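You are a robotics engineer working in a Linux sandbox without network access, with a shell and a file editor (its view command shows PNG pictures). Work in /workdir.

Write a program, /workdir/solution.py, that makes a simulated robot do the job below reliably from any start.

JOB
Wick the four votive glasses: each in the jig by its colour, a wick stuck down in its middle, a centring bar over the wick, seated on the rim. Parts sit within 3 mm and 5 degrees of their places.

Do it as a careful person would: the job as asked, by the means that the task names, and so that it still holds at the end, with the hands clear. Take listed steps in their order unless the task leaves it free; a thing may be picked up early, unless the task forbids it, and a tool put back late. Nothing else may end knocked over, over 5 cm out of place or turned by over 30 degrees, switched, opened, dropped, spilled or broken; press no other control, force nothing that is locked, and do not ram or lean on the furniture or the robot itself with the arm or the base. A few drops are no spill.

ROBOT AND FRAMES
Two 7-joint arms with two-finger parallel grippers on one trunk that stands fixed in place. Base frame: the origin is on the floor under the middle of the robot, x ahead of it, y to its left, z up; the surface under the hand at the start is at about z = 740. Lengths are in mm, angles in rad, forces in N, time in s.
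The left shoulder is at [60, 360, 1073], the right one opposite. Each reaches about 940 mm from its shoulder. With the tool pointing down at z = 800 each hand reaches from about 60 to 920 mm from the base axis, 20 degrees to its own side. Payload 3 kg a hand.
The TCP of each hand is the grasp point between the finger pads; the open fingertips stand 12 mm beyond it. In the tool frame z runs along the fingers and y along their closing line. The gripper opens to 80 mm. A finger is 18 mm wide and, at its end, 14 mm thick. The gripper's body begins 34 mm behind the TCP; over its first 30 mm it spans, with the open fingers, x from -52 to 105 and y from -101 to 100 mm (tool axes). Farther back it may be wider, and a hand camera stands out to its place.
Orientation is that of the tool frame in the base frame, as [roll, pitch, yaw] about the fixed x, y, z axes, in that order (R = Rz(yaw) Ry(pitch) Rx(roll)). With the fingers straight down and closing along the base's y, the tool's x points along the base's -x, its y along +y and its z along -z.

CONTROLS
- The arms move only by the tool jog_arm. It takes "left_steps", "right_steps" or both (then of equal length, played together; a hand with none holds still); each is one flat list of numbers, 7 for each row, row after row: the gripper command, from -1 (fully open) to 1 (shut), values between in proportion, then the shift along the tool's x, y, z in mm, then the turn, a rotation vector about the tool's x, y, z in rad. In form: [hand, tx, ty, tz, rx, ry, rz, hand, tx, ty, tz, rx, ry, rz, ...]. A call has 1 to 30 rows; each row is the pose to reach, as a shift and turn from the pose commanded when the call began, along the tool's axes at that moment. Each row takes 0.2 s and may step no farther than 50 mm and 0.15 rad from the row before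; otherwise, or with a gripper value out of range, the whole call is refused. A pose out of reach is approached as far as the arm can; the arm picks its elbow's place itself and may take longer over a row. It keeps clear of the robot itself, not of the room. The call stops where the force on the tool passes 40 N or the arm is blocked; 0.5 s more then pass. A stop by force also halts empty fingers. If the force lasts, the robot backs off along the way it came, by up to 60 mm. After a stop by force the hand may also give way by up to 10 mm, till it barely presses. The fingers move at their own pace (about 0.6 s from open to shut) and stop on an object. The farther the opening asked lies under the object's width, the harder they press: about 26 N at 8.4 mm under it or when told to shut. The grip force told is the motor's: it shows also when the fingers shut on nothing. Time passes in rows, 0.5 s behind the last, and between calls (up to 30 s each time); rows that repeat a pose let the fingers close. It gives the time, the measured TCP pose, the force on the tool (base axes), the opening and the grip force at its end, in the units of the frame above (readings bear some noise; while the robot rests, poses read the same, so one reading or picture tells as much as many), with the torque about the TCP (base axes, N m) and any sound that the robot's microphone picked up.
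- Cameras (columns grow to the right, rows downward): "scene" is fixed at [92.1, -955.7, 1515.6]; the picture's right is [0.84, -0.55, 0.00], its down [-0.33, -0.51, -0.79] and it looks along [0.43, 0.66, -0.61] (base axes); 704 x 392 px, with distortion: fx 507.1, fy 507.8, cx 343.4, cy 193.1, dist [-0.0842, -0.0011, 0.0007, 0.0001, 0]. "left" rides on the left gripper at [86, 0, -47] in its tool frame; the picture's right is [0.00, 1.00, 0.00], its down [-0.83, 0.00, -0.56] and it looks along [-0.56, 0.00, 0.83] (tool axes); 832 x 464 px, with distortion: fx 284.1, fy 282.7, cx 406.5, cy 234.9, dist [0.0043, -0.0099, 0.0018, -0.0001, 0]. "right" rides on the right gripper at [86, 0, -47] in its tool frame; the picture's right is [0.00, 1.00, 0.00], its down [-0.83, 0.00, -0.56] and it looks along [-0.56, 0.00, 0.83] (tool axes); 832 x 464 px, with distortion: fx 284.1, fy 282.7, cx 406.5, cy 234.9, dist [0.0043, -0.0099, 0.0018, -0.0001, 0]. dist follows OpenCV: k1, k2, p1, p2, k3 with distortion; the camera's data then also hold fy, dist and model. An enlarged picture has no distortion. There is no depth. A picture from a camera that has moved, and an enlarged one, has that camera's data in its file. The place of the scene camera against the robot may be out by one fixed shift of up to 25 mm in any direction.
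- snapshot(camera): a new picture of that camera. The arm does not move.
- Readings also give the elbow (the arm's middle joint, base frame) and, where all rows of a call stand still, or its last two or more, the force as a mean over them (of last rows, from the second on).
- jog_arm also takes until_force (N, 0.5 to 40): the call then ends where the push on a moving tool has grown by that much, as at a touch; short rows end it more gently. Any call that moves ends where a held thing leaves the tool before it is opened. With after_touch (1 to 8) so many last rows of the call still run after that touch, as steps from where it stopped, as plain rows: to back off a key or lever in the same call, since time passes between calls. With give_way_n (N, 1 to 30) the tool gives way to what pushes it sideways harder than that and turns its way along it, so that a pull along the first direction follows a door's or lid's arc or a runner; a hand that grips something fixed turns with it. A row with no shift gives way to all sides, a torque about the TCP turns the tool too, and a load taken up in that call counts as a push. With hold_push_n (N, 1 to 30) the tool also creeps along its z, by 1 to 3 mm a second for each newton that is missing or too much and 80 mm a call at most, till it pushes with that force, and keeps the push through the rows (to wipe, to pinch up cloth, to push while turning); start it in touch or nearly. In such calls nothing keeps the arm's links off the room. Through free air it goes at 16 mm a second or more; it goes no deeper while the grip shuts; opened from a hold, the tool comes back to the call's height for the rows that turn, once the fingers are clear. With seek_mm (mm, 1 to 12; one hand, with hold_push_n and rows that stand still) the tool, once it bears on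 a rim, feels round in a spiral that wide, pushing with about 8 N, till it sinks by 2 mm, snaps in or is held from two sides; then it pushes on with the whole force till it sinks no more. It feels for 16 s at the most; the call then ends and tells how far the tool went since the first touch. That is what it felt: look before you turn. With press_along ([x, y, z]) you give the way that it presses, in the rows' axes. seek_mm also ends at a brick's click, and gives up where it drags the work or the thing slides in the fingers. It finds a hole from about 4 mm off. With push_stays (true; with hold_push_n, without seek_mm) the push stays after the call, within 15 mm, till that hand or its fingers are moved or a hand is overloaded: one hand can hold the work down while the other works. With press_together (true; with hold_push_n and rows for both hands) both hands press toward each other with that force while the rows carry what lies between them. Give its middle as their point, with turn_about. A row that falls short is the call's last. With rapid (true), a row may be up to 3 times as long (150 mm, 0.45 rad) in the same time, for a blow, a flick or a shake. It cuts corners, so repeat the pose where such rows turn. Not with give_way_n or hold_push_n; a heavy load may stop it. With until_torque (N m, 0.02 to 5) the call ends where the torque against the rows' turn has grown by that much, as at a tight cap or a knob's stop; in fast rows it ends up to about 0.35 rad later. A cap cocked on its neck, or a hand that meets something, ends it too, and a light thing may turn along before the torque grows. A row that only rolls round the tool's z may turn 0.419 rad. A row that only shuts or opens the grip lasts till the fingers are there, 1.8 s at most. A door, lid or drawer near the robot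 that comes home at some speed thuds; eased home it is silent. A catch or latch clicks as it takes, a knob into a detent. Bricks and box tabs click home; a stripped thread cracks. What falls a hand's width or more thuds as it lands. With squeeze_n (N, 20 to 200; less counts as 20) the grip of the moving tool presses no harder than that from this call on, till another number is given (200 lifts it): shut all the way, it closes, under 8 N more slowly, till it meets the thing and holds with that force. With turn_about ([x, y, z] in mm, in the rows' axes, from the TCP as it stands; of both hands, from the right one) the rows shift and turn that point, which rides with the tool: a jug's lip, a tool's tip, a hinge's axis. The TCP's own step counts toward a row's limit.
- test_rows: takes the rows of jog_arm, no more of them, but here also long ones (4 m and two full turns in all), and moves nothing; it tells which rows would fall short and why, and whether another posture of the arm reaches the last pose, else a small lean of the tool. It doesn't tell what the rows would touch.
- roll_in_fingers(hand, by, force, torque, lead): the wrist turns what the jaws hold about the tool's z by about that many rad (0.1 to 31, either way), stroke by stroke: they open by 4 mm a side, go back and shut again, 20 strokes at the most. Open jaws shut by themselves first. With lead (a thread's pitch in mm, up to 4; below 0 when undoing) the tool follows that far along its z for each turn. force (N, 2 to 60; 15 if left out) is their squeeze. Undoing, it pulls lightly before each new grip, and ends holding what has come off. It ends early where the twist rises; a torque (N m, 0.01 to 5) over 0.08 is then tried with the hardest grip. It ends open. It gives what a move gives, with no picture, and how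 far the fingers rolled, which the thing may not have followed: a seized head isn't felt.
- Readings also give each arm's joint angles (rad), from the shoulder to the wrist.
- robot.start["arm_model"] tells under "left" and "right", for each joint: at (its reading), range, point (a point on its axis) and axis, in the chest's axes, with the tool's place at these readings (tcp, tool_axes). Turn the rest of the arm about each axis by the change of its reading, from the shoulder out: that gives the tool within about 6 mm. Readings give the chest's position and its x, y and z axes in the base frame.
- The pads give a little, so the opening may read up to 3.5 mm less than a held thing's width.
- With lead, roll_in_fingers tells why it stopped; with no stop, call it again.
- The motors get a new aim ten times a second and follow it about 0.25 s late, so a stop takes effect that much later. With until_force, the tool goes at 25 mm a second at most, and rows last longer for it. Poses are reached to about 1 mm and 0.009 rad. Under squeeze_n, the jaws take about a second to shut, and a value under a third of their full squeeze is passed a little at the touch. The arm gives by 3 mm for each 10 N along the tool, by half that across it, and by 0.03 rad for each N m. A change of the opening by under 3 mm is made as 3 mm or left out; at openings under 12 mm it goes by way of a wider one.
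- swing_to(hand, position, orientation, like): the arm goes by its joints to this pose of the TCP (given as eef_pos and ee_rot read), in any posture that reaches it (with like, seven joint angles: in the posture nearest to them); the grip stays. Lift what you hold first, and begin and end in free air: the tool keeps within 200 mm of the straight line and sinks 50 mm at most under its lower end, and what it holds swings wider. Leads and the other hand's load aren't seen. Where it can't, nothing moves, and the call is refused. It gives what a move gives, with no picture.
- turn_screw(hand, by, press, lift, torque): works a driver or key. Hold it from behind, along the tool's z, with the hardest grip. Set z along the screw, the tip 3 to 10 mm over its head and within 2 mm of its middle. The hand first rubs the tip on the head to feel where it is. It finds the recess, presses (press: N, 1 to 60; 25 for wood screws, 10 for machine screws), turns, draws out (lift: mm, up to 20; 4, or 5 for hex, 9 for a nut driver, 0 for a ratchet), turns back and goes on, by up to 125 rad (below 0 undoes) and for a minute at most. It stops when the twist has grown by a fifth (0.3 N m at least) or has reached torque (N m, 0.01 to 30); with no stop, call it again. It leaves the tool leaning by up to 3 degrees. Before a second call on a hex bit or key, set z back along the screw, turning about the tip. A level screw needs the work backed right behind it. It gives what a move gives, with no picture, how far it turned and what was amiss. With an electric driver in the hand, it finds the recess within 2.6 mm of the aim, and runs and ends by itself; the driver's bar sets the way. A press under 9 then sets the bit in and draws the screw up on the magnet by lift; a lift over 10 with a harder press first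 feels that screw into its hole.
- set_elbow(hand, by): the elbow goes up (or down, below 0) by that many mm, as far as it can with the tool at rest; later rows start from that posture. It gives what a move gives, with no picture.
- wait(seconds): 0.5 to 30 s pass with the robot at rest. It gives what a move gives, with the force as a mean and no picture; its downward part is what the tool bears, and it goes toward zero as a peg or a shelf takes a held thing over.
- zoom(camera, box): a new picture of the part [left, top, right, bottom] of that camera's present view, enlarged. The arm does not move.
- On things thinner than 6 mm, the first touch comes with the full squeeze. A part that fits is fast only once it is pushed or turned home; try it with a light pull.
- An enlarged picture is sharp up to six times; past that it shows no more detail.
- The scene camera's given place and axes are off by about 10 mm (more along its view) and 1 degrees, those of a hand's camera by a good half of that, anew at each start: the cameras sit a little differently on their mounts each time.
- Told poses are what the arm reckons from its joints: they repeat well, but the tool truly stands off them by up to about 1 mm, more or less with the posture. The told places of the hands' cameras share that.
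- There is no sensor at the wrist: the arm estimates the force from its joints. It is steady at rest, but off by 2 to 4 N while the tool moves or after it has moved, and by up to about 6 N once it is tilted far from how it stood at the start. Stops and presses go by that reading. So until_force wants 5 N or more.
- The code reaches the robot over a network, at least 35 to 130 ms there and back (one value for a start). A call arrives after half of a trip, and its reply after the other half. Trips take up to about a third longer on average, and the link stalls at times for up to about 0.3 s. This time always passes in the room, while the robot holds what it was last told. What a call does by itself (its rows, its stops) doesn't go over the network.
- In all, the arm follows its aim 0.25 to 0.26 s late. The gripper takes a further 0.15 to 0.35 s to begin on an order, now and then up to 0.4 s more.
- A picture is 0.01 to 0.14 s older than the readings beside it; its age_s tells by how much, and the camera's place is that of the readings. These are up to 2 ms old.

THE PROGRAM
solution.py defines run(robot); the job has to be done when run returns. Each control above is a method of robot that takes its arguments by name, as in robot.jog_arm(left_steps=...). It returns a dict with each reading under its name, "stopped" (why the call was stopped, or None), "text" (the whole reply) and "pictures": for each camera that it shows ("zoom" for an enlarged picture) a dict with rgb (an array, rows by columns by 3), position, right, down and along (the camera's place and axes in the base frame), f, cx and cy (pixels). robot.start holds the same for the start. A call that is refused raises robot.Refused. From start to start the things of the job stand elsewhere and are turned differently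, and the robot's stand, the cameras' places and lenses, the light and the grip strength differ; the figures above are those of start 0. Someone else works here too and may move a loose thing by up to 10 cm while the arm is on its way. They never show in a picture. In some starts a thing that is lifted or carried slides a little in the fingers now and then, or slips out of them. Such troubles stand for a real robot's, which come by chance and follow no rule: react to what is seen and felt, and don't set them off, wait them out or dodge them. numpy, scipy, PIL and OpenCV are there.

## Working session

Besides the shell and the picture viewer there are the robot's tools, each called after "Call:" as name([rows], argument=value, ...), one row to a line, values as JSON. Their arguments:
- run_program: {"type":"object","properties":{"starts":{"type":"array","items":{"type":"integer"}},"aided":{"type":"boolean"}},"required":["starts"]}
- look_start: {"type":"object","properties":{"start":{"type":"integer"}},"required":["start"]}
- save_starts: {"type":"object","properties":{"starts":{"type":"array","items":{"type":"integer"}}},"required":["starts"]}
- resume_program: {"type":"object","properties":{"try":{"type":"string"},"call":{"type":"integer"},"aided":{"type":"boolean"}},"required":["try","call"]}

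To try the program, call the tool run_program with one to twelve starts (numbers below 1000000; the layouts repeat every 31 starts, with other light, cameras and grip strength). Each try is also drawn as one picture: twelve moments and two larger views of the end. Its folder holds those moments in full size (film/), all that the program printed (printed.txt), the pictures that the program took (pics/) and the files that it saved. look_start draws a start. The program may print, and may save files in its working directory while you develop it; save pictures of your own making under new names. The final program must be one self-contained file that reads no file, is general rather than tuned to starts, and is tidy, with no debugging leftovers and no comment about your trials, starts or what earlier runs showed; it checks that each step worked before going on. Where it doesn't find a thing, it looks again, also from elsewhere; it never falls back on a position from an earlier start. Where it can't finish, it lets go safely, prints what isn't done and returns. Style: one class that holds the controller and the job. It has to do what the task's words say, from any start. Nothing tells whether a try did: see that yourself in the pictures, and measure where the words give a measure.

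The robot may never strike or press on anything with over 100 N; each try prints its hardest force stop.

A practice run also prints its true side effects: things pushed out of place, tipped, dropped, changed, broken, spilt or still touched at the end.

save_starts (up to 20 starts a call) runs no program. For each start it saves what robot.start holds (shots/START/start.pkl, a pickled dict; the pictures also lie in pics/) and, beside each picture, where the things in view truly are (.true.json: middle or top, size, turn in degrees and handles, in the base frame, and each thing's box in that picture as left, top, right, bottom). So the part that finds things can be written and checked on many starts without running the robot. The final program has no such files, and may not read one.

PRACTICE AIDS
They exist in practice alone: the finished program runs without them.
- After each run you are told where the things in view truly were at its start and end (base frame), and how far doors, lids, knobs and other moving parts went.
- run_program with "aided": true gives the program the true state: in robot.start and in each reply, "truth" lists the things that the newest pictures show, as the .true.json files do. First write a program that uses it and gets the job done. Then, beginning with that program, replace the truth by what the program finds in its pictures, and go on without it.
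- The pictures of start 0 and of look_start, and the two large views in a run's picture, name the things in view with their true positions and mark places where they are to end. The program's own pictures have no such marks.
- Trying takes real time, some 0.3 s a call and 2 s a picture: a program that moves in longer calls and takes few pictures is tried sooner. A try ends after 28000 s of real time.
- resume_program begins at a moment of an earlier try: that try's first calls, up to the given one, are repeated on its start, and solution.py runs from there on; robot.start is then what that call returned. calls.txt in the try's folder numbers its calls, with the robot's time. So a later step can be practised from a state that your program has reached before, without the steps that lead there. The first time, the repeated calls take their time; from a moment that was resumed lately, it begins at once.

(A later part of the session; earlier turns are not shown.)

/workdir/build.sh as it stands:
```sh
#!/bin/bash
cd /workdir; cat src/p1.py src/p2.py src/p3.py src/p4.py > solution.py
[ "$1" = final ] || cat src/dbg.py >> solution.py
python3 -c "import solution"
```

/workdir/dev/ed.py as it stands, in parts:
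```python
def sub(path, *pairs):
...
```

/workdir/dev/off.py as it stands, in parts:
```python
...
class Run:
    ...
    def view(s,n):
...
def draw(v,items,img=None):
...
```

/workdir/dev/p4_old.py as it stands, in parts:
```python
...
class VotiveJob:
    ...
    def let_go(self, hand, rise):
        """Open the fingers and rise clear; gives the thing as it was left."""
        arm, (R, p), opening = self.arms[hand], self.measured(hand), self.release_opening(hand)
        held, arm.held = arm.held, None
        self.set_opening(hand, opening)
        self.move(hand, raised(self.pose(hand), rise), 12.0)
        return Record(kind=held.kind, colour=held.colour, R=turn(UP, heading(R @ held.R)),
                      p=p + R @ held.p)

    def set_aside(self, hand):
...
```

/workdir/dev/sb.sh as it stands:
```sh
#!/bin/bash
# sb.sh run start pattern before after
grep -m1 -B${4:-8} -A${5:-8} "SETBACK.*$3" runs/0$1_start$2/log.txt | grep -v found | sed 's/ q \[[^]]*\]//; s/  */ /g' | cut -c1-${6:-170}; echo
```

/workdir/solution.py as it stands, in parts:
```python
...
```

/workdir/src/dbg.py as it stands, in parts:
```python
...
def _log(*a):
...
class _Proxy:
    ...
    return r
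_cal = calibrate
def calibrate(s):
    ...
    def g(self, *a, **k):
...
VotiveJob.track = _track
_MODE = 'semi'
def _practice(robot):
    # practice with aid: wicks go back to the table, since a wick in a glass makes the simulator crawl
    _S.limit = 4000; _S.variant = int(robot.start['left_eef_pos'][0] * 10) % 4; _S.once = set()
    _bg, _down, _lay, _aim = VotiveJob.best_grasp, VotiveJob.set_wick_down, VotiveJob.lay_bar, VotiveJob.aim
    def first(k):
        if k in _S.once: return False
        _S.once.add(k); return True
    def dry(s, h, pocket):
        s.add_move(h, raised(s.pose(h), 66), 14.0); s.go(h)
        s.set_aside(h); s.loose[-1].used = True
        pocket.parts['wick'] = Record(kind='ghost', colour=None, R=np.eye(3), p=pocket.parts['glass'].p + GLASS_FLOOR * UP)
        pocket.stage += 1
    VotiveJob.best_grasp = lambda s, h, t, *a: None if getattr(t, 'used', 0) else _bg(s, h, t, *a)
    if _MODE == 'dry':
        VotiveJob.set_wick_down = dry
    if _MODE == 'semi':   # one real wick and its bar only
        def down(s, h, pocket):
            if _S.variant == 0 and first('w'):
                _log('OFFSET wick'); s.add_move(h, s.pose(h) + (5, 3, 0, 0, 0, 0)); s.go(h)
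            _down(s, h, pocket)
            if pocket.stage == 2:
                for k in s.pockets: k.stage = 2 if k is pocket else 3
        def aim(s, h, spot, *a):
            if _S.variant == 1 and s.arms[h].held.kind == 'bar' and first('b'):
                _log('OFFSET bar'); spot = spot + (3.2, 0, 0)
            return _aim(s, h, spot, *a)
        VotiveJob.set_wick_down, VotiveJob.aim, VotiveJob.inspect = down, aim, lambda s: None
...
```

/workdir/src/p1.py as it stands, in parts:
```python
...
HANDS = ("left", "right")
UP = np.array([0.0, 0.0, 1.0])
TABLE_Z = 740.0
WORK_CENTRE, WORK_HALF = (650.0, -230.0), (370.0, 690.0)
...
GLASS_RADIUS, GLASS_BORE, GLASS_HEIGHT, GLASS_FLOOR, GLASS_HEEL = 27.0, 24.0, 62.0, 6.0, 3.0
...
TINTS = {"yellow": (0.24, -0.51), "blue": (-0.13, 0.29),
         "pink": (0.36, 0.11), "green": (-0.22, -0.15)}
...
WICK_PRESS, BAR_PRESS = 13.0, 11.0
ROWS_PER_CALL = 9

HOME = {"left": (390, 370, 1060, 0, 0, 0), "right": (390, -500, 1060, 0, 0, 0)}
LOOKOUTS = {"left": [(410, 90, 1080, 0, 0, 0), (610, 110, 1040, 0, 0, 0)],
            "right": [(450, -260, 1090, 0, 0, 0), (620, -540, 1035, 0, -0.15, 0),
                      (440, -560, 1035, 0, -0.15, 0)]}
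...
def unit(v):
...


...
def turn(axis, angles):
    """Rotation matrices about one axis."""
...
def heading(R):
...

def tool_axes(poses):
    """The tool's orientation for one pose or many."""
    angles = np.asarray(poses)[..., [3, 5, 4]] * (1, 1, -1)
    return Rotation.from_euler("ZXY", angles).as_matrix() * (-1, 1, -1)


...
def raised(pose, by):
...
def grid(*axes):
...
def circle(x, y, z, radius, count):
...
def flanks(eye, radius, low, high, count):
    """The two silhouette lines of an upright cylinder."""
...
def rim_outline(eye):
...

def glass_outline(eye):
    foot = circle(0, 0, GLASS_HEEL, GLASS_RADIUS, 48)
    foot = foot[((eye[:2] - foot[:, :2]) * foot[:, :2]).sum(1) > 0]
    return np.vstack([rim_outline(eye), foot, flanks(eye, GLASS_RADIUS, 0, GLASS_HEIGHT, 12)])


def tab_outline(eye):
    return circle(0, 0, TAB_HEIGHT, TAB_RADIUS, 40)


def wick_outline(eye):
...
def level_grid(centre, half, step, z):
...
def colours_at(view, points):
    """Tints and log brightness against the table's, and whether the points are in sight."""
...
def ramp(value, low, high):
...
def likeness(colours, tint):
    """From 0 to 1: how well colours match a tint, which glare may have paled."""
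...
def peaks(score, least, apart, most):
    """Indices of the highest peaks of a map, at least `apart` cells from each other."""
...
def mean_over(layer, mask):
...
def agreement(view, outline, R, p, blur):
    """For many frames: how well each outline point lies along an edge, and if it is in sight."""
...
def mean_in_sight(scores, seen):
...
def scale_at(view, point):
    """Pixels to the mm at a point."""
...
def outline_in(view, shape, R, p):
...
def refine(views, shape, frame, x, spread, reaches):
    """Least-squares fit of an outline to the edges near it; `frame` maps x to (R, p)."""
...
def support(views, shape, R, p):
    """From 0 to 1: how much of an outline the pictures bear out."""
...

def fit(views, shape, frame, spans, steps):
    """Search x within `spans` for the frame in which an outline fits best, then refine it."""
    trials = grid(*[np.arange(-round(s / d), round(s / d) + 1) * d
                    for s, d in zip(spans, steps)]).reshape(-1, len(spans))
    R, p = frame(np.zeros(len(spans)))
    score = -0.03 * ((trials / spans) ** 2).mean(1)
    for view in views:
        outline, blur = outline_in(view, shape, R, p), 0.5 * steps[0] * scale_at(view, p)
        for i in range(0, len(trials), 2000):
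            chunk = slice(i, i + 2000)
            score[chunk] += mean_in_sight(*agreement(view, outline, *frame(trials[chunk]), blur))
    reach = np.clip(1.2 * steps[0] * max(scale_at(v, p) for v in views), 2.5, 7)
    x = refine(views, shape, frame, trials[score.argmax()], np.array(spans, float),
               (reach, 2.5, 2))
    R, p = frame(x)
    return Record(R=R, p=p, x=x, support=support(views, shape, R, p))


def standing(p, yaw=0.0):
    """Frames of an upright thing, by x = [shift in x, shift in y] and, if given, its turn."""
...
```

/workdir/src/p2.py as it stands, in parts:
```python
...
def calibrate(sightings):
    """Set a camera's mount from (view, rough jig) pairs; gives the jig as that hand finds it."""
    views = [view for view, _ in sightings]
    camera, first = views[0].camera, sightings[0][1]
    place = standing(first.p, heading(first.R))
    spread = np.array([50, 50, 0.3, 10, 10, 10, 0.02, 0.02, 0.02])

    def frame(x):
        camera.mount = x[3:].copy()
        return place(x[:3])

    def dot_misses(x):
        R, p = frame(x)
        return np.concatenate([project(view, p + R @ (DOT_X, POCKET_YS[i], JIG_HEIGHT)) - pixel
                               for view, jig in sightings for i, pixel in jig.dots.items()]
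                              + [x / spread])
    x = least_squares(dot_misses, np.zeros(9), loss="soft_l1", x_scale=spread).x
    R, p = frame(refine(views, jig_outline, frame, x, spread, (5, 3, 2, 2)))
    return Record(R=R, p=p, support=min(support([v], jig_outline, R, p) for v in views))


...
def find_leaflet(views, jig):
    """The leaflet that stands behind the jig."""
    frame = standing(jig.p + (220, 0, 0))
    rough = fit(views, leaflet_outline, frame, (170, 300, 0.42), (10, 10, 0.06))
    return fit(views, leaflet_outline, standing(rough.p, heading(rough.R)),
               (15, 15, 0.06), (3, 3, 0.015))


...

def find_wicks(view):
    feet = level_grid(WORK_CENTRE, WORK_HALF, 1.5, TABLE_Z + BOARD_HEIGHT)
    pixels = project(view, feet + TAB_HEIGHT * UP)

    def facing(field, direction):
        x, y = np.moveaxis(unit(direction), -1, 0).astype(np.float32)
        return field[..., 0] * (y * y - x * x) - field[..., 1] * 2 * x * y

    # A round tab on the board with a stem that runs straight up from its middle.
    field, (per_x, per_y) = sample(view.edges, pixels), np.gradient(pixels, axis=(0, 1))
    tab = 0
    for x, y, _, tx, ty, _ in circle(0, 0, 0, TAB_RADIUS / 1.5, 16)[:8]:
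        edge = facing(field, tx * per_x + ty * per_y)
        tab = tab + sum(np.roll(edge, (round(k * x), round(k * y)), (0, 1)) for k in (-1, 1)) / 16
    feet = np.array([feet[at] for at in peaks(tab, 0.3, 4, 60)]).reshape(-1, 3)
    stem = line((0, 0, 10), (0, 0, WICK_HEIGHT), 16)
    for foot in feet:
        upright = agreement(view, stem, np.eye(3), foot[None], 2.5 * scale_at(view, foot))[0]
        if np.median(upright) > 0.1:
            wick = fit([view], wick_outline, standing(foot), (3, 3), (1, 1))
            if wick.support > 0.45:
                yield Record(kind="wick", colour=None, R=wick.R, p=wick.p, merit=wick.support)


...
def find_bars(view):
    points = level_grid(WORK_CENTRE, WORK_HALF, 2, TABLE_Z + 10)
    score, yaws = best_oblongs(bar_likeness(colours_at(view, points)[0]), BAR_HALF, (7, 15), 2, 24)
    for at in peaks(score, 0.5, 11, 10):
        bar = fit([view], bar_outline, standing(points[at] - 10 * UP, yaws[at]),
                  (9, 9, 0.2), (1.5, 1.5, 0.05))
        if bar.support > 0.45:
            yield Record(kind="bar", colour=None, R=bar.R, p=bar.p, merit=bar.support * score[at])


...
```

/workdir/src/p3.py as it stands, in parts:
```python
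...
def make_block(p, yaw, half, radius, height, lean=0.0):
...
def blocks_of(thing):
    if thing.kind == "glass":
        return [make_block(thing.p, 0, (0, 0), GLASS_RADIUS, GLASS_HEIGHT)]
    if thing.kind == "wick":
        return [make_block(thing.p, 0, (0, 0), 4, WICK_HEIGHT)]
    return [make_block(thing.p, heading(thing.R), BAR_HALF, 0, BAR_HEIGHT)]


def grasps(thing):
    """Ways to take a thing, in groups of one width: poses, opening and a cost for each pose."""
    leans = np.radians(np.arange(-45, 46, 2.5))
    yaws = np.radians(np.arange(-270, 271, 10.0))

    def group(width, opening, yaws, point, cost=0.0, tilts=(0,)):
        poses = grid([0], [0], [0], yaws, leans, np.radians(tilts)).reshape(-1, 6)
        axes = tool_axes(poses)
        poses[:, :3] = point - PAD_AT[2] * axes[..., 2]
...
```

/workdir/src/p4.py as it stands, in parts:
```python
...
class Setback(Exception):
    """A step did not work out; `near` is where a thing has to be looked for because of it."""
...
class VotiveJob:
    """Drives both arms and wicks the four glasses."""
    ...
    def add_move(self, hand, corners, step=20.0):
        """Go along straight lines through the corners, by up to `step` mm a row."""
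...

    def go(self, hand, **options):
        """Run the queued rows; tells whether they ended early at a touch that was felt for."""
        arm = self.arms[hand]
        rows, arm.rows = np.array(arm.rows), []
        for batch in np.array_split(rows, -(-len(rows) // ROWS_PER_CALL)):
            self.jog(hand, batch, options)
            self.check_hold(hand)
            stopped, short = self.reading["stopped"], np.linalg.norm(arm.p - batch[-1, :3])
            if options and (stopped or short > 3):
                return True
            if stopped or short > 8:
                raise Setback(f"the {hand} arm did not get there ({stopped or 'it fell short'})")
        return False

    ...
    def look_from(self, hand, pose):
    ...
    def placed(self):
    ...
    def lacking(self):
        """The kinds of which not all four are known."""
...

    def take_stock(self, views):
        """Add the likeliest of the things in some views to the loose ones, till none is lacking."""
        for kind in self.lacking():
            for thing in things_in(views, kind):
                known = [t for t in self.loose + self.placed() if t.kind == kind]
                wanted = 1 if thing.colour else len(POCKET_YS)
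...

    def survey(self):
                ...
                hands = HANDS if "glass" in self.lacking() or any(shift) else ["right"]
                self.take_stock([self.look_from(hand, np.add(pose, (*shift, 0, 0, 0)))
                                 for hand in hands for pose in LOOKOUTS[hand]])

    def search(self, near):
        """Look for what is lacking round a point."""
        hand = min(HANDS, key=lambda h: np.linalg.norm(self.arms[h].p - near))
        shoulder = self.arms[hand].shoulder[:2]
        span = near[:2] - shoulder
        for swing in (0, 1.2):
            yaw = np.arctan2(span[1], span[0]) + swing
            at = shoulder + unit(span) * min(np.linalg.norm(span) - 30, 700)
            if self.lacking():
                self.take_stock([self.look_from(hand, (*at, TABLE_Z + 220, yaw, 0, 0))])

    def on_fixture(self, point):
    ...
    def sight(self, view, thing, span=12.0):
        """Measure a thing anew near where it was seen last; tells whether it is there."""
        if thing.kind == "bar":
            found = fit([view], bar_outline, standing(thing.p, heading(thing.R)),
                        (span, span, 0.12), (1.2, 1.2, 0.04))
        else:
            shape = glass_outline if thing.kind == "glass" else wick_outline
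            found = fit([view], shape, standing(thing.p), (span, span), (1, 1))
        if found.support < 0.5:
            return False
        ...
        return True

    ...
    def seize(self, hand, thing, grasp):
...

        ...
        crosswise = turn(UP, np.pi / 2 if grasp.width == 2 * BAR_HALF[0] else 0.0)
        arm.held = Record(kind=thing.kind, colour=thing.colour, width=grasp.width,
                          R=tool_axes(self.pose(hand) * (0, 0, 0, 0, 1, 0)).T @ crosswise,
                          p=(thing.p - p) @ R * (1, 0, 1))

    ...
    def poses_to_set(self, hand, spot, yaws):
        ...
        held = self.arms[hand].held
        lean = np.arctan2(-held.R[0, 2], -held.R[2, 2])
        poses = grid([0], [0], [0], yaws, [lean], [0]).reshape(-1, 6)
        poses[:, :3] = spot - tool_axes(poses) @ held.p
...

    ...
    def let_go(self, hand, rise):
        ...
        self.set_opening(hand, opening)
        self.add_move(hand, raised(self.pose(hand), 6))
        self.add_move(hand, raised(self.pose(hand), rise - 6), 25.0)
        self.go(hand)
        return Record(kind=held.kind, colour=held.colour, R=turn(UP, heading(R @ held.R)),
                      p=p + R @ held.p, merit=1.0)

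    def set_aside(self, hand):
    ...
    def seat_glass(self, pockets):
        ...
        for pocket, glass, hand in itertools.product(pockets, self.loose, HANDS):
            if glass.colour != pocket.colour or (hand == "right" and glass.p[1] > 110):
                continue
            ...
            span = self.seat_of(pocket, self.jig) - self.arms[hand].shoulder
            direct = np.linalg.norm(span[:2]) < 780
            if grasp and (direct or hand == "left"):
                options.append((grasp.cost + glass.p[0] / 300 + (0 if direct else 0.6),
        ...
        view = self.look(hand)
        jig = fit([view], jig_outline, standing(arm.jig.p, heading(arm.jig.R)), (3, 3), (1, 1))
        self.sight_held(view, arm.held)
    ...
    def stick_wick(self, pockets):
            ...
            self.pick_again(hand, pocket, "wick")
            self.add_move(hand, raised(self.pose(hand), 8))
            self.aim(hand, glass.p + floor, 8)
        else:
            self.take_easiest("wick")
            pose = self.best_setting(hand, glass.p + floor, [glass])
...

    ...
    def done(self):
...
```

```bash
cd /workdir && ./build.sh; for d in 019_start311 019_start318 020_start406 021_start416 021_start420; do echo $d $(grep -o "picked\|SETBACK.*\(slipped\|shifted\|into its\)" runs/$d/log.txt | cut -c1-3 | tr '\n' ' '); done; bash dev/sb.sh 21 420 shifted 9 3 200; bash dev/sb.sh 21 416 slipped 3 12 200;  bash dev/sb.sh 19 318 slipped 3 10 200
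```

```text
019_start311 pic SET pic pic pic pic pic pic pic pic pic pic pic pic pic
019_start318 pic pic pic SET pic pic pic pic pic pic pic pic pic pic pic pic pic
020_start406 pic pic pic pic SET pic pic pic pic pic pic pic pic pic pic pic
021_start416 pic pic SET pic pic pic pic pic
021_start420 pic pic pic pic pic SET pic pic pic
[107 169.7s r227] jog right 4 {'until_force': 10} [829.1, 16.8, 787.4] F [-0.4, -1.9, -0.3] w 72.1 0.1
[108 171.4s r228] jog right 1 [829.0, 16.8, 787.5] F [-0.3, -2.3, -0.6] w 53.9 30.9
[108 171.4s r228] picked [828.93 16.89 787.53 0.7 0.44 -0. ] held [19.04 0. 43.53] w 53.9
[109 173.6s r231] jog right 7 [750.8, -129.4, 868.6] F [-0.3, -1.2, -2.7] w 53.9 31.4
[110 175.5s r233] jog right 7 [670.1, -279.3, 837.1] F [0.0, 0.2, -2.0] w 53.9 31.6
[111 175.5s r236] fit seat_glass jig x [-0.2 -0.43] p [ 662.8 -153.33 740. ] tilt 0.0 yaw 0.1 sup 0.66 
[111 175.5s r236] fit sight_held glass x [ 2.36 -0.76 -0.06 0.12] p [ 670.78 -278. 789.4 ] tilt 3.4 yaw 49.9 sup 0.12 ERR [-0.39 -0.42 -0.66] truetilt 0
[111 175.5s r236] fit sight_held glass x [-1.71 -5.84 -0. 0.11] p [ 670.02 -278.92 795.65] tilt 0.1 yaw 49.9 sup 0.19 ERR [0.07 0.12 5.65] truetilt 0
[111 175.5s r236] fit sight_held glass x [ 2.67 -1.03 -0.08 0.16] p [ 670.92 -277.79 789.56] tilt 4.2 yaw 49.9 sup 0.11 ERR [-0.55 -0.54 -0.53] truetilt 0
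[111 175.5s r236] SETBACK seat_glass the glass has shifted too far in the fingers
[111 175.5s r236] > recover the glass has shifted too far in the fingers
[112 177.0s r237] jog right 3 [670.2, -278.9, 877.1] F [1.0, 0.3, -1.8] w 53.9 31.0
[112 177.0s r237] > set_aside right

[76 125.1s r164] jog right 1 [665.1, 102.1, 788.1] F [-0.4, 1.6, 1.6] w 53.8 37.9
[76 125.1s r164] picked [665.14 102.2 788.1 1.05 0. -0. ] held [-0.29 0. 48.1 ] w 53.8
[77 126.9s r167] jog right 7 [655.5, 23.0, 838.8] F [0.1, 2.1, 0.4] w 0.0 2.4 MSG stopped in row 5 (right hand): the held thing left the tool; the commanded pose is now the measured one
[77 126.9s r167] SETBACK seat_glass a glass slipped out of the fingers
[77 126.9s r167] > recover a glass slipped out of the fingers
[78 128.1s r168] jog right 3 [655.4, 23.1, 878.0] F [-1.9, 1.1, 1.2] w 0.0 29.0
[78 128.1s r168] > search [655.5 23. 838.8]
[79 130.3s r170] jog right 8 [630.1, 7.3, 960.2] F [0.6, 0.5, 1.4] w 79.9 0.1
[80 130.3s r172] > survey
[80 130.3s r172] > seat_glass [yellow blue green]
[80 130.3s r172] > pick right blueglass[666.45 102.53 740. ]
[81 132.9s r173] jog right 7 [666.4, 102.0, 836.3] F [-0.4, 2.7, 0.1] w 72.0 0.1
[82 132.9s r176] fit sight glass x [-0.35 0.61] p [666.1 103.14 740. ] tilt 0.0 yaw 0.0 sup 0.92 ERR [ 0.1 -0.86 0. ] truetilt 0
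[83 135.6s r177] jog right 4 {'until_force': 10} [666.0, 103.0, 788.6] F [-0.6, 3.4, 1.0] w 72.0 0.1
[84 137.4s r179] jog right 1 [666.1, 102.7, 788.3] F [-0.6, 3.2, 1.0] w 53.8 38.3

[80 126.8s r221] jog right 1 [583.2, 19.2, 788.5] F [0.5, 1.8, 1.2] w 53.5 43.7
[80 126.8s r221] picked [583.37 19.23 788.35 0.87 -0. 0. ] held [-0.63 -0. 48.5 ] w 53.5
[81 129.0s r225] jog right 6 [659.0, -126.1, 876.4] F [-0.8, 1.6, 0.1] w 0.0 5.5 MSG stopped in row 6 (right hand): the held thing left the tool; the commanded pose is now the measured one
[81 129.0s r225] SETBACK seat_glass a glass slipped out of the fingers
[81 129.0s r225] > recover a glass slipped out of the fingers
[81 129.0s r225] > search [ 659. -126.1 876.4]
[82 131.2s r227] jog right 8 [631.1, -137.2, 959.7] F [0.8, 1.4, -1.6] w 79.9 0.0
[83 131.2s r230] > survey
[83 131.2s r230] > seat_glass [yellow blue green]
[83 131.2s r230] > pick right blueglass[629.81 -55.23 740. ]
[84 133.6s r232] jog right 7 [629.2, -55.1, 835.6] F [-0.5, 2.7, -0.2] w 71.9 0.0
[85 133.6s r235] fit sight glass x [-0.91 0.8 ] p [628.9 -54.42 740. ] tilt 0.0 yaw 0.0 sup 0.93 ERR [-0.1 1.58 0. ] truetilt 0
[86 136.2s r237] jog right 4 {'until_force': 10} [628.6, -54.3, 788.4] F [-1.5, 2.2, -0.7] w 71.9 0.1
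```

```bash
cd /workdir && cat > /tmp/a.py <<'E'
exec(open('/workdir/dev/off.py').read())
ims=[]
for run,s,n in ((21,420,111),(20,408,126)):
    r=Run(run,s); v=r.view(n); held=v.held
    im=draw(v,[(glass_outline,v.R@held.R,v.p+v.R@held.p)]); print(im.shape,r.v[n]['pic']['f'],held.p)
    im[v.clear<0.5]//=2
    ims.append(im)
cv2.imwrite('dev/t.jpg',np.hstack(ims))
E
python3 /tmp/a.py; grep -h "sight_held glass" runs/021*/log.txt | sed 's/.*sup //' | cut -c1-4 | paste - - - | sort | head -12
```

```text
(464, 832, 3) 284.1 [19.04  0.   43.53]
(464, 832, 3) 284.1 [14.74 -0.   45.07]
0.12	0.19	0.11
0.41	0.41	0.41
0.42	0.42	0.40
0.53	0.53	0.53
0.62	0.62	0.62
0.64	0.64	0.64
0.65	0.65	0.65
0.67	0.67	0.67
0.72	0.65	0.66
0.74	0.74	0.74
0.76	0.75	0.74
0.78	0.78	0.78
```

View /workdir/dev/t.jpg

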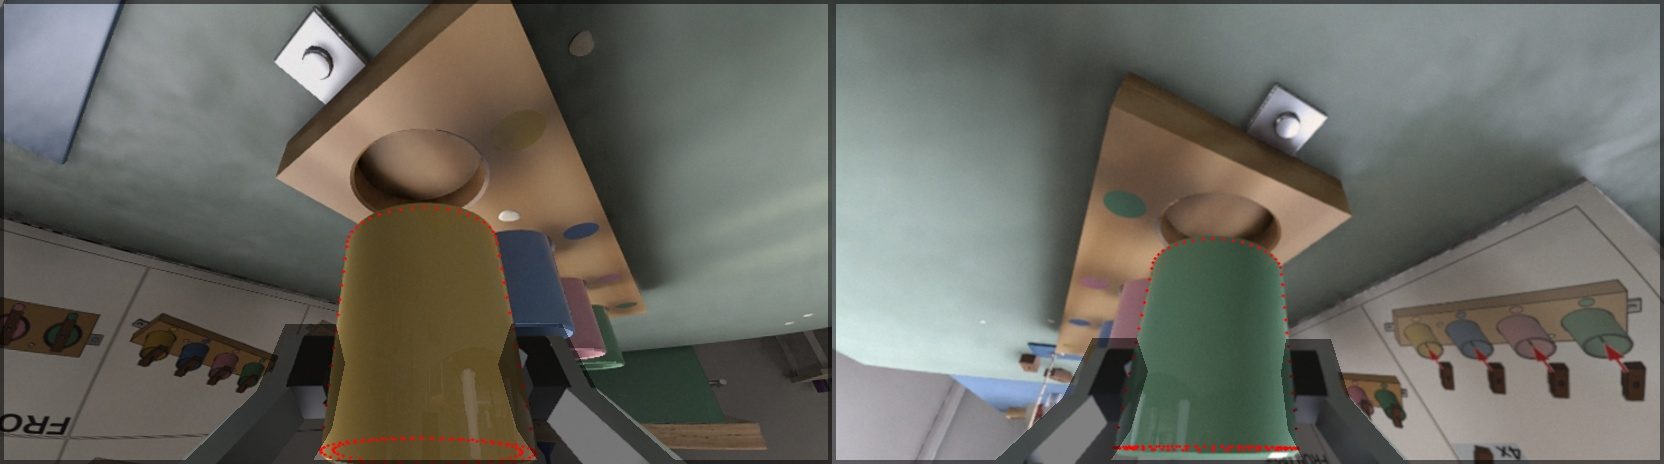

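```bash
cd /workdir && cp -r src /tmp/src_021 && grep -n "standing(" src/*.py | cut -c1-150 && cat > /tmp/e.py <<'E'
exec(open('/workdir/dev/ed.py').read())
s=open('src/p1.py').read()
a=s.index('def glass_outline(eye):'); b=s.index('def tab_outline')
s=s[:a]+'''def glass_outline(eye):
    def near_side(edge):
        return edge[((eye[:2] - edge[:, :2]) * edge[:, :2]).sum(1) > 0]
    foot, lip = (circle(0, 0, z, GLASS_RADIUS, 48) for z in (GLASS_HEEL, GLASS_HEIGHT))
    return np.vstack([rim_outline(eye) if eye[2] > GLASS_HEIGHT + 8 else near_side(lip),
                      foot if eye[2] < 0 else near_side(foot),
                      flanks(eye, GLASS_RADIUS, 0, GLASS_HEIGHT, 12)])


'''+s[b:]
a=s.index('def fit(views')
s=s[:a]+'''def best_trial(views, shape, frame, spans, steps):
    """Of a grid of x within `spans`, the one at which an outline fits best, and its score."""
    trials = grid(*[np.arange(-round(s / d), round(s / d) + 1) * d
                    for s, d in zip(spans, steps)]).reshape(-1, len(spans))
    R, p = frame(np.zeros(len(spans)))
    score = -0.03 * ((trials / spans) ** 2).mean(1)
    for view in views:
        outline, blur = outline_in(view, shape, R, p), 0.5 * steps[0] * scale_at(view, p)
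        for i in range(0, len(trials), 2000):
            chunk = slice(i, i + 2000)
            score[chunk] += mean_in_sight(*agreement(view, outline, *frame(trials[chunk]), blur))
    return trials[score.argmax()], score.max()


def fit(views, shape, frame, spans, steps):
    """Search x within `spans` for the frame in which an outline fits best, then refine it."""
    x, _ = best_trial(views, shape, frame, spans, steps)
    reach = np.clip(1.2 * steps[0] * max(scale_at(v, frame(x)[1]) for v in views), 2.5, 7)
    x = refine(views, shape, frame, x, np.array(spans, float), (reach, 2.5, 2))
    R, p = frame(x)
    return Record(R=R, p=p, x=x, support=support(views, shape, R, p))


def sliding(p, R=np.eye(3)):
    """Frames of a thing on a level surface, by x = [shift in x and y] and, if given, its turn."""
    def frame(x):
        angle = x[..., 2] if x.shape[-1] > 2 else 0 * x[..., 0]
        return turn(UP, angle) @ R, p + x[..., :2] @ np.eye(3)[:2]
    return frame


def tumbling(middle, R):
    """Frames of a glass, by x = [shift of its middle, turn about its own x and y]."""
    def frame(x):
        turned = R @ Rotation.from_rotvec(x[..., 3:] @ np.eye(3)[:2]).as_matrix()
        return turned, middle + x[..., :3] - turned[..., 2] * GLASS_HEIGHT / 2
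    return frame
'''
s=s.replace('''ROWS_PER_CALL = 9
''','''ROWS_PER_CALL = 9
LEAN_RANGE = (-1.05, 0.79)
''')
open('src/p1.py','w').write(s)
sub('src/p2.py','standing(first.p, heading(first.R))','sliding(first.p, first.R)',
'''standing(rough.p, heading(rough.R)),
               (15, 15, 0.06), (3, 3, 0.015))''','''sliding(rough.p, rough.R), (15, 15, 0.06), (3, 3, 0.015))''',
'standing(points[at] - 10 * UP, yaws[at])','sliding(points[at] - 10 * UP, turn(UP, yaws[at]))',
'''def find_wicks(view):''','''def colour_patches(views, colour):
    """Points at which some views show a patch of a glass's colour and size."""
    points = level_grid(WORK_CENTRE, np.add(WORK_HALF, 80), 4, TABLE_Z + 38)
    colours, seen = zip(*[colours_at(view, points) for view in views])
    like = sum(likeness(c, TINTS[colour]) for c in colours) / np.maximum(sum(seen), 1)
    radius = np.linalg.norm(grid(*[np.arange(-68, 69, 4)] * 2), axis=-1)
    score = mean_over(like, radius < 26) - mean_over(like, (radius > 52) & (radius < 68))
    return [points[at] for at in peaks(score, 0.3, 10, 2)]


def find_stray_glass(views, colour):
    """A glass however it stands or lies, from close views out of several directions, or None."""
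    def evidence(glass):
        core = glass.p + grid((-12, 12), (-12, 12), (15, 31, 47)).reshape(1, -1, 3) @ glass.R.T
        return (glass.support - 0.4) * sum(
            len(outline_in(view, glass_outline, glass.R, glass.p))
            * ramp(likeness(colours_at(view, core)[0], TINTS[colour]).mean(), 0.1, 0.5)
            for view in views)
    attitudes = [turn(UP, bearing) @ turn((0, 1, 0), tilt) for tilt in np.radians(range(0, 91, 15))
                 for bearing in np.linspace(0, 2 * np.pi, 1 + int(23 * np.sin(tilt)), False)]
    frames = [tumbling(p, R) for p in colour_patches(views, colour) for R in attitudes]
    search = (16, 16, 16, 0.15, 0.15), (4, 4, 4, 1, 1)
    frames.sort(key=lambda frame: -best_trial(views, glass_outline, frame, *search)[1])
    glass = max((fit(views, glass_outline, frame, *search) for frame in frames[:14]),
                key=evidence, default=None)
    if glass is None or evidence(glass) < 25:
        return None
    return Record(kind="glass", colour=colour, p=glass.p,
                  R=np.eye(3) if upright(glass) else glass.R)


def find_wicks(view):''')
for f in ('p2','p4'):
    s=open(f'src/{f}.py').read()
    s=s.replace('standing(thing.p, heading(thing.R))','sliding(thing.p, thing.R)').replace('standing(arm.jig.p, heading(arm.jig.R))','sliding(arm.jig.p, arm.jig.R)').replace('standing(','sliding(')
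    open(f'src/{f}.py','w').write(s)
sub('src/p1.py','''def tool_axes(poses):''','''def upright(thing):
    return thing.R[2, 2] > np.cos(0.09)


def tool_axes(poses):''')
sub('src/p3.py','''        return [make_block(thing.p, 0, (0, 0), GLASS_RADIUS, GLASS_HEIGHT)]
''','''        x, y, z = half = thing.R[:, 2] * GLASS_HEIGHT / 2
        return [make_block(thing.p + half, np.arctan2(y, x), (np.hypot(x, y), 0), GLASS_RADIUS,
                           z + GLASS_RADIUS * np.hypot(*thing.R[:2, 2]))]
''','''    if thing.kind == "glass":
        point = thing.p + (GLASS_HEIGHT - 17) * UP
        return [group(2 * GLASS_RADIUS, 72, yaws, point)]
''','''    def righting(point, rest, cost):
        """Grasps of a tipped glass by which it can be stood up, but for a tilt that it recovers."""
        yaws = np.arctan2(thing.R[1, 2], thing.R[0, 2]) + np.pi * np.arange(-2, 3)
        found = group(2 * GLASS_RADIUS, 72, yaws, point, cost)
        lean = lean_to_stand(thing.R[:, 2] @ tool_axes(found.poses))
        found.poses = found.poses[np.abs(lean - np.clip(lean, *LEAN_RANGE)) <= rest]
        return found

    if thing.kind == "glass":
        point = thing.p + (GLASS_HEIGHT - 17) * thing.R[:, 2]
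        return ([group(2 * GLASS_RADIUS, 72, yaws, point)] if upright(thing)
                else [righting(point, rest, 6 * rest) for rest in (0, 0.2, 0.45)])
''','''def grasps(thing):''','''def lean_to_stand(axis):
    """The hand's lean at which an axis, given in the tool frame, points up."""
    return np.arctan2(-axis[..., 0], -axis[..., 2])


def grasps(thing):''')
sub('src/p4.py',
'''        lean = np.arctan2(-held.R[0, 2], -held.R[2, 2])
''','''        lean = np.clip(lean_to_stand(held.R[:, 2]), *LEAN_RANGE)
''',
'''        arm.held = Record(kind=thing.kind, colour=thing.colour, width=grasp.width,
                          R=tool_axes(self.pose(hand) * (0, 0, 0, 0, 1, 0)).T @ crosswise,
                          p=(thing.p - p) @ R * (1, 0, 1))''',
'''        standing = tool_axes((0, 0, 0, 0, lean_to_stand(thing.R[:, 2] @ arm.R), 0))
        arm.held = Record(kind=thing.kind, colour=thing.colour, width=grasp.width,
                          R=standing.T @ crosswise, p=(thing.p - p) @ R * (1, 0, 1))''',
'''        if thing.kind == "bar":
            found = fit([view], bar_outline, sliding(thing.p, thing.R),
                        (span, span, 0.12), (1.2, 1.2, 0.04))
        else:
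            shape = glass_outline if thing.kind == "glass" else wick_outline
            found = fit([view], shape, sliding(thing.p), (span, span), (1, 1))
''','''        shape = {"glass": glass_outline, "wick": wick_outline, "bar": bar_outline}[thing.kind]
        if thing.kind == "bar" or not upright(thing):
            found = fit([view], shape, sliding(thing.p, thing.R),
                        (span, span, 0.12), (1.2, 1.2, 0.04))
        else:
            found = fit([view], shape, sliding(thing.p), (span, span), (1, 1))
''',
'''                self.take_stock([self.look_from(hand, np.add(pose, (*shift, 0, 0, 0)))
                                 for hand in hands for pose in LOOKOUTS[hand]])
''','''                views = [self.look_from(hand, np.add(pose, (*shift, 0, 0, 0)))
                         for hand in hands for pose in LOOKOUTS[hand]]
                self.take_stock(views)
                for colour in self.lacking_colours():
                    for point in colour_patches(views, colour)[:1]:
                        self.search(point)
''',
'''        hand = min(HANDS, key=lambda h: np.linalg.norm(self.arms[h].p - near))
        shoulder = self.arms[hand].shoulder[:2]
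        span = near[:2] - shoulder
        for swing in (0, 1.2):
            yaw = np.arctan2(span[1], span[0]) + swing
            at = shoulder + unit(span) * min(np.linalg.norm(span) - 30, 700)
            if self.lacking():
                self.take_stock([self.look_from(hand, (*at, TABLE_Z + 220, yaw, 0, 0))])
''','''        hand = min(HANDS, key=lambda h: np.linalg.norm(self.arms[h].shoulder - near))
        shoulder = self.arms[hand].shoulder[:2]
        span = near[:2] - shoulder
        bearing = np.arctan2(span[1], span[0])
        at = shoulder + unit(span) * np.clip(np.linalg.norm(span) - 20, 330, 740)
        views = [self.look_from(hand, (*at, TABLE_Z + 200, bearing + swing, 0, 0))
                 for swing in (-1.2, 0, 1.2)]
        self.loose += filter(None, [find_stray_glass(views, c) for c in self.lacking_colours()])
        self.take_stock(views)
''',
'''    def take_stock(self, views):''','''    def lacking_colours(self):
        return [c for c in TINTS if c not in [t.colour for t in self.loose + self.placed()]]

    def take_stock(self, views):''',
'''            direct = np.linalg.norm(span[:2]) < 780
            if grasp and (direct or hand == "left"):''','''            direct = np.linalg.norm(span[:2]) < 780 and upright(glass)
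            if grasp:''',
'''            if glass.colour != pocket.colour or (hand == "right" and glass.p[1] > 110):''','''            if glass.colour != pocket.colour or (hand == "right" and glass.p[1] > 110):''',
'''    def go(self, hand, **options):
        """Run the queued rows; tells whether they ended early at a touch that was felt for."""''',
'''    def go(self, hand, slack=8.0, **options):
        """Run the queued rows; with jog_arm's options for touch, tells if they ended early."""''',
'if stopped or short > 8:','if stopped or short > slack:',
'''        self.add_move(hand, raised(self.pose(hand), 6))
        self.add_move(hand, raised(self.pose(hand), rise - 6), 25.0)
        self.go(hand)
''','''        self.add_move(hand, raised(self.pose(hand), 8))
        self.add_move(hand, raised(self.pose(hand), rise - 8), 25.0)
        self.go(hand, slack=20.0)  # After a push the commanded pose lies under the measured one.
''',
''',
                      p=p + R @ held.p, merit=1.0)''',''',
                      p=p + R @ held.p)''')
sub('src/dbg.py',"_MODE = 'semi'","_MODE = 'drop'",
"    if _MODE == 'semi':",'''    if _MODE == 'drop':   # glasses only; each is let fall once on its way
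        rng = np.random.default_rng(int(robot.start['left_eef_pos'][0] * 10)); _go, _adv = VotiveJob.go, VotiveJob.advance
        def go(s, h, *a, **k):
            arm = s.arms[h]
            if arm.held and not k and len(arm.rows) > 5 and first(arm.held.colour):
                n = int(rng.integers(3, min(len(arm.rows) - 1, 9))); arm.rows = [r.copy() for r in arm.rows[:n + 3]]
                for r in arm.rows[n:]: r[6] = 66
                c = arm.held.colour; arm.held, arm.opening = None, 66; _log('DROP', n); _go(s, h)
                raise Setback(f'dropped {c}', arm.p)
            return _go(s, h, *a, **k)
        def adv(s):
            for k in s.pockets: k.stage = 3 * (k.stage > 0)
            if not s.done(): _adv(s)
        VotiveJob.go, VotiveJob.advance = go, adv
    if _MODE == 'semi':''',
"_cal = calibrate",'''_fsg = find_stray_glass
def find_stray_glass(views, colour):
    t0 = _time.process_time(); g = _fsg(views, colour)
    T = [t for v in views for t in (v.truth or []) if colour in t['name']]
    _log('STRAY', colour, [v.n for v in views], g and (g.p + 31 * g.R[:, 2], 'tilt %.0f' % np.degrees(np.arccos(g.R[2, 2]))), 'true', T and (T[-1]['centre'], T[-1]['tilt']), 'cpu %.1f' % (_time.process_time() - t0)); return g
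_cal = calibrate''')
E
python3 /tmp/e.py && ./build.sh && cat > /tmp/a.py <<'E'
exec(open('/workdir/dev/off.py').read())
for s in (412,413,416):
    r=Run(21,s); ks=sorted(r.v); vs=[r.view(k) for k in ks[5:8]]
    for c in TINTS:
        t0=time.time(); g=find_stray_glass(vs,c)
        print(s,c,g and (g.p,g.R[:,2]),[t['centre'] for v in vs for t in v.truth if c in t['name']],'%.1f'%(time.time()-t0))
E
python3 /tmp/a.py
```

```text
src/p1.py:376:def standing(p, yaw=0.0):
src/p2.py:66:    place = standing(first.p, heading(first.R))
src/p2.py:93:    frame = standing(jig.p + (220, 0, 0))
src/p2.py:95:    return fit(views, leaflet_outline, standing(rough.p, heading(rough.R)),
src/p2.py:110:            glass = fit([view], glass_outline, standing(rims[at] - GLASS_HEIGHT * UP),
src/p2.py:136:            wick = fit([view], wick_outline, standing(foot), (3, 3), (1, 1))
src/p2.py:151:        bar = fit([view], bar_outline, standing(points[at] - 10 * UP, yaws[at]),
src/p4.py:333:            found = fit([view], bar_outline, standing(thing.p, heading(thing.R)),
src/p4.py:337:            found = fit([view], shape, standing(thing.p), (span, span), (1, 1))
src/p4.py:515:        found = fit([view], shape, standing(glass.p), (4, 4), (0.7, 0.7))
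src/p4.py:544:        jig = fit([view], jig_outline, standing(arm.jig.p, heading(arm.jig.R)), (3, 3), (1, 1))
src/p4.py:598:        end = fit([view], wick_end_outline, standing(glass.p + GLASS_FLOOR * UP), (14, 14), (0.5, 0.5))
412 yellow (array([658.04, 127.67, 740.18]), array([0., 0., 1.])) [[659.0, 128.0, 771.0], [659.0, 128.0, 771.0], [659.0, 128.0, 771.0]] 11.4
412 blue None [[688.0, 240.0, 771.0], [688.0, 240.0, 771.0], [688.0, 240.0, 771.0]] 10.3
412 pink None [[524.0, 149.0, 771.0], [524.0, 149.0, 771.0], [524.0, 149.0, 771.0]] 11.5
412 green None [[791.0, 180.0, 771.0], [791.0, 180.0, 771.0], [791.0, 180.0, 771.0]] 11.0
413 yellow (array([722.68, -31.36, 740.1 ]), array([0., 0., 1.])) [[723.0, -32.0, 771.0], [723.0, -32.0, 771.0], [723.0, -32.0, 771.0]] 10.0
413 blue None [[491.0, 229.0, 771.0], [491.0, 229.0, 771.0], [491.0, 229.0, 771.0]] 9.5
413 pink None [[470.0, 113.0, 771.0], [470.0, 113.0, 771.0], [470.0, 113.0, 771.0]] 10.0
413 green None [[686.0, 162.0, 771.0], [686.0, 162.0, 771.0], [686.0, 162.0, 771.0]] 10.9
416 yellow (array([725.35, -14.95, 740.07]), array([0., 0., 1.])) [[727.0, -14.0, 771.0], [727.0, -14.0, 771.0], [727.0, -14.0, 771.0]] 9.9
416 blue None [[665.0, 103.0, 771.0], [665.0, 103.0, 771.0], [665.0, 103.0, 771.0]] 9.8
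416 pink (array([502.62,   1.16, 739.43]), array([0., 0., 1.])) [[503.0, 1.0, 771.0], [503.0, 1.0, 771.0], [503.0, 1.0, 771.0]] 10.7
416 green None [[763.0, 91.0, 771.0], [763.0, 91.0, 771.0], [763.0, 91.0, 771.0]] 10.2
```

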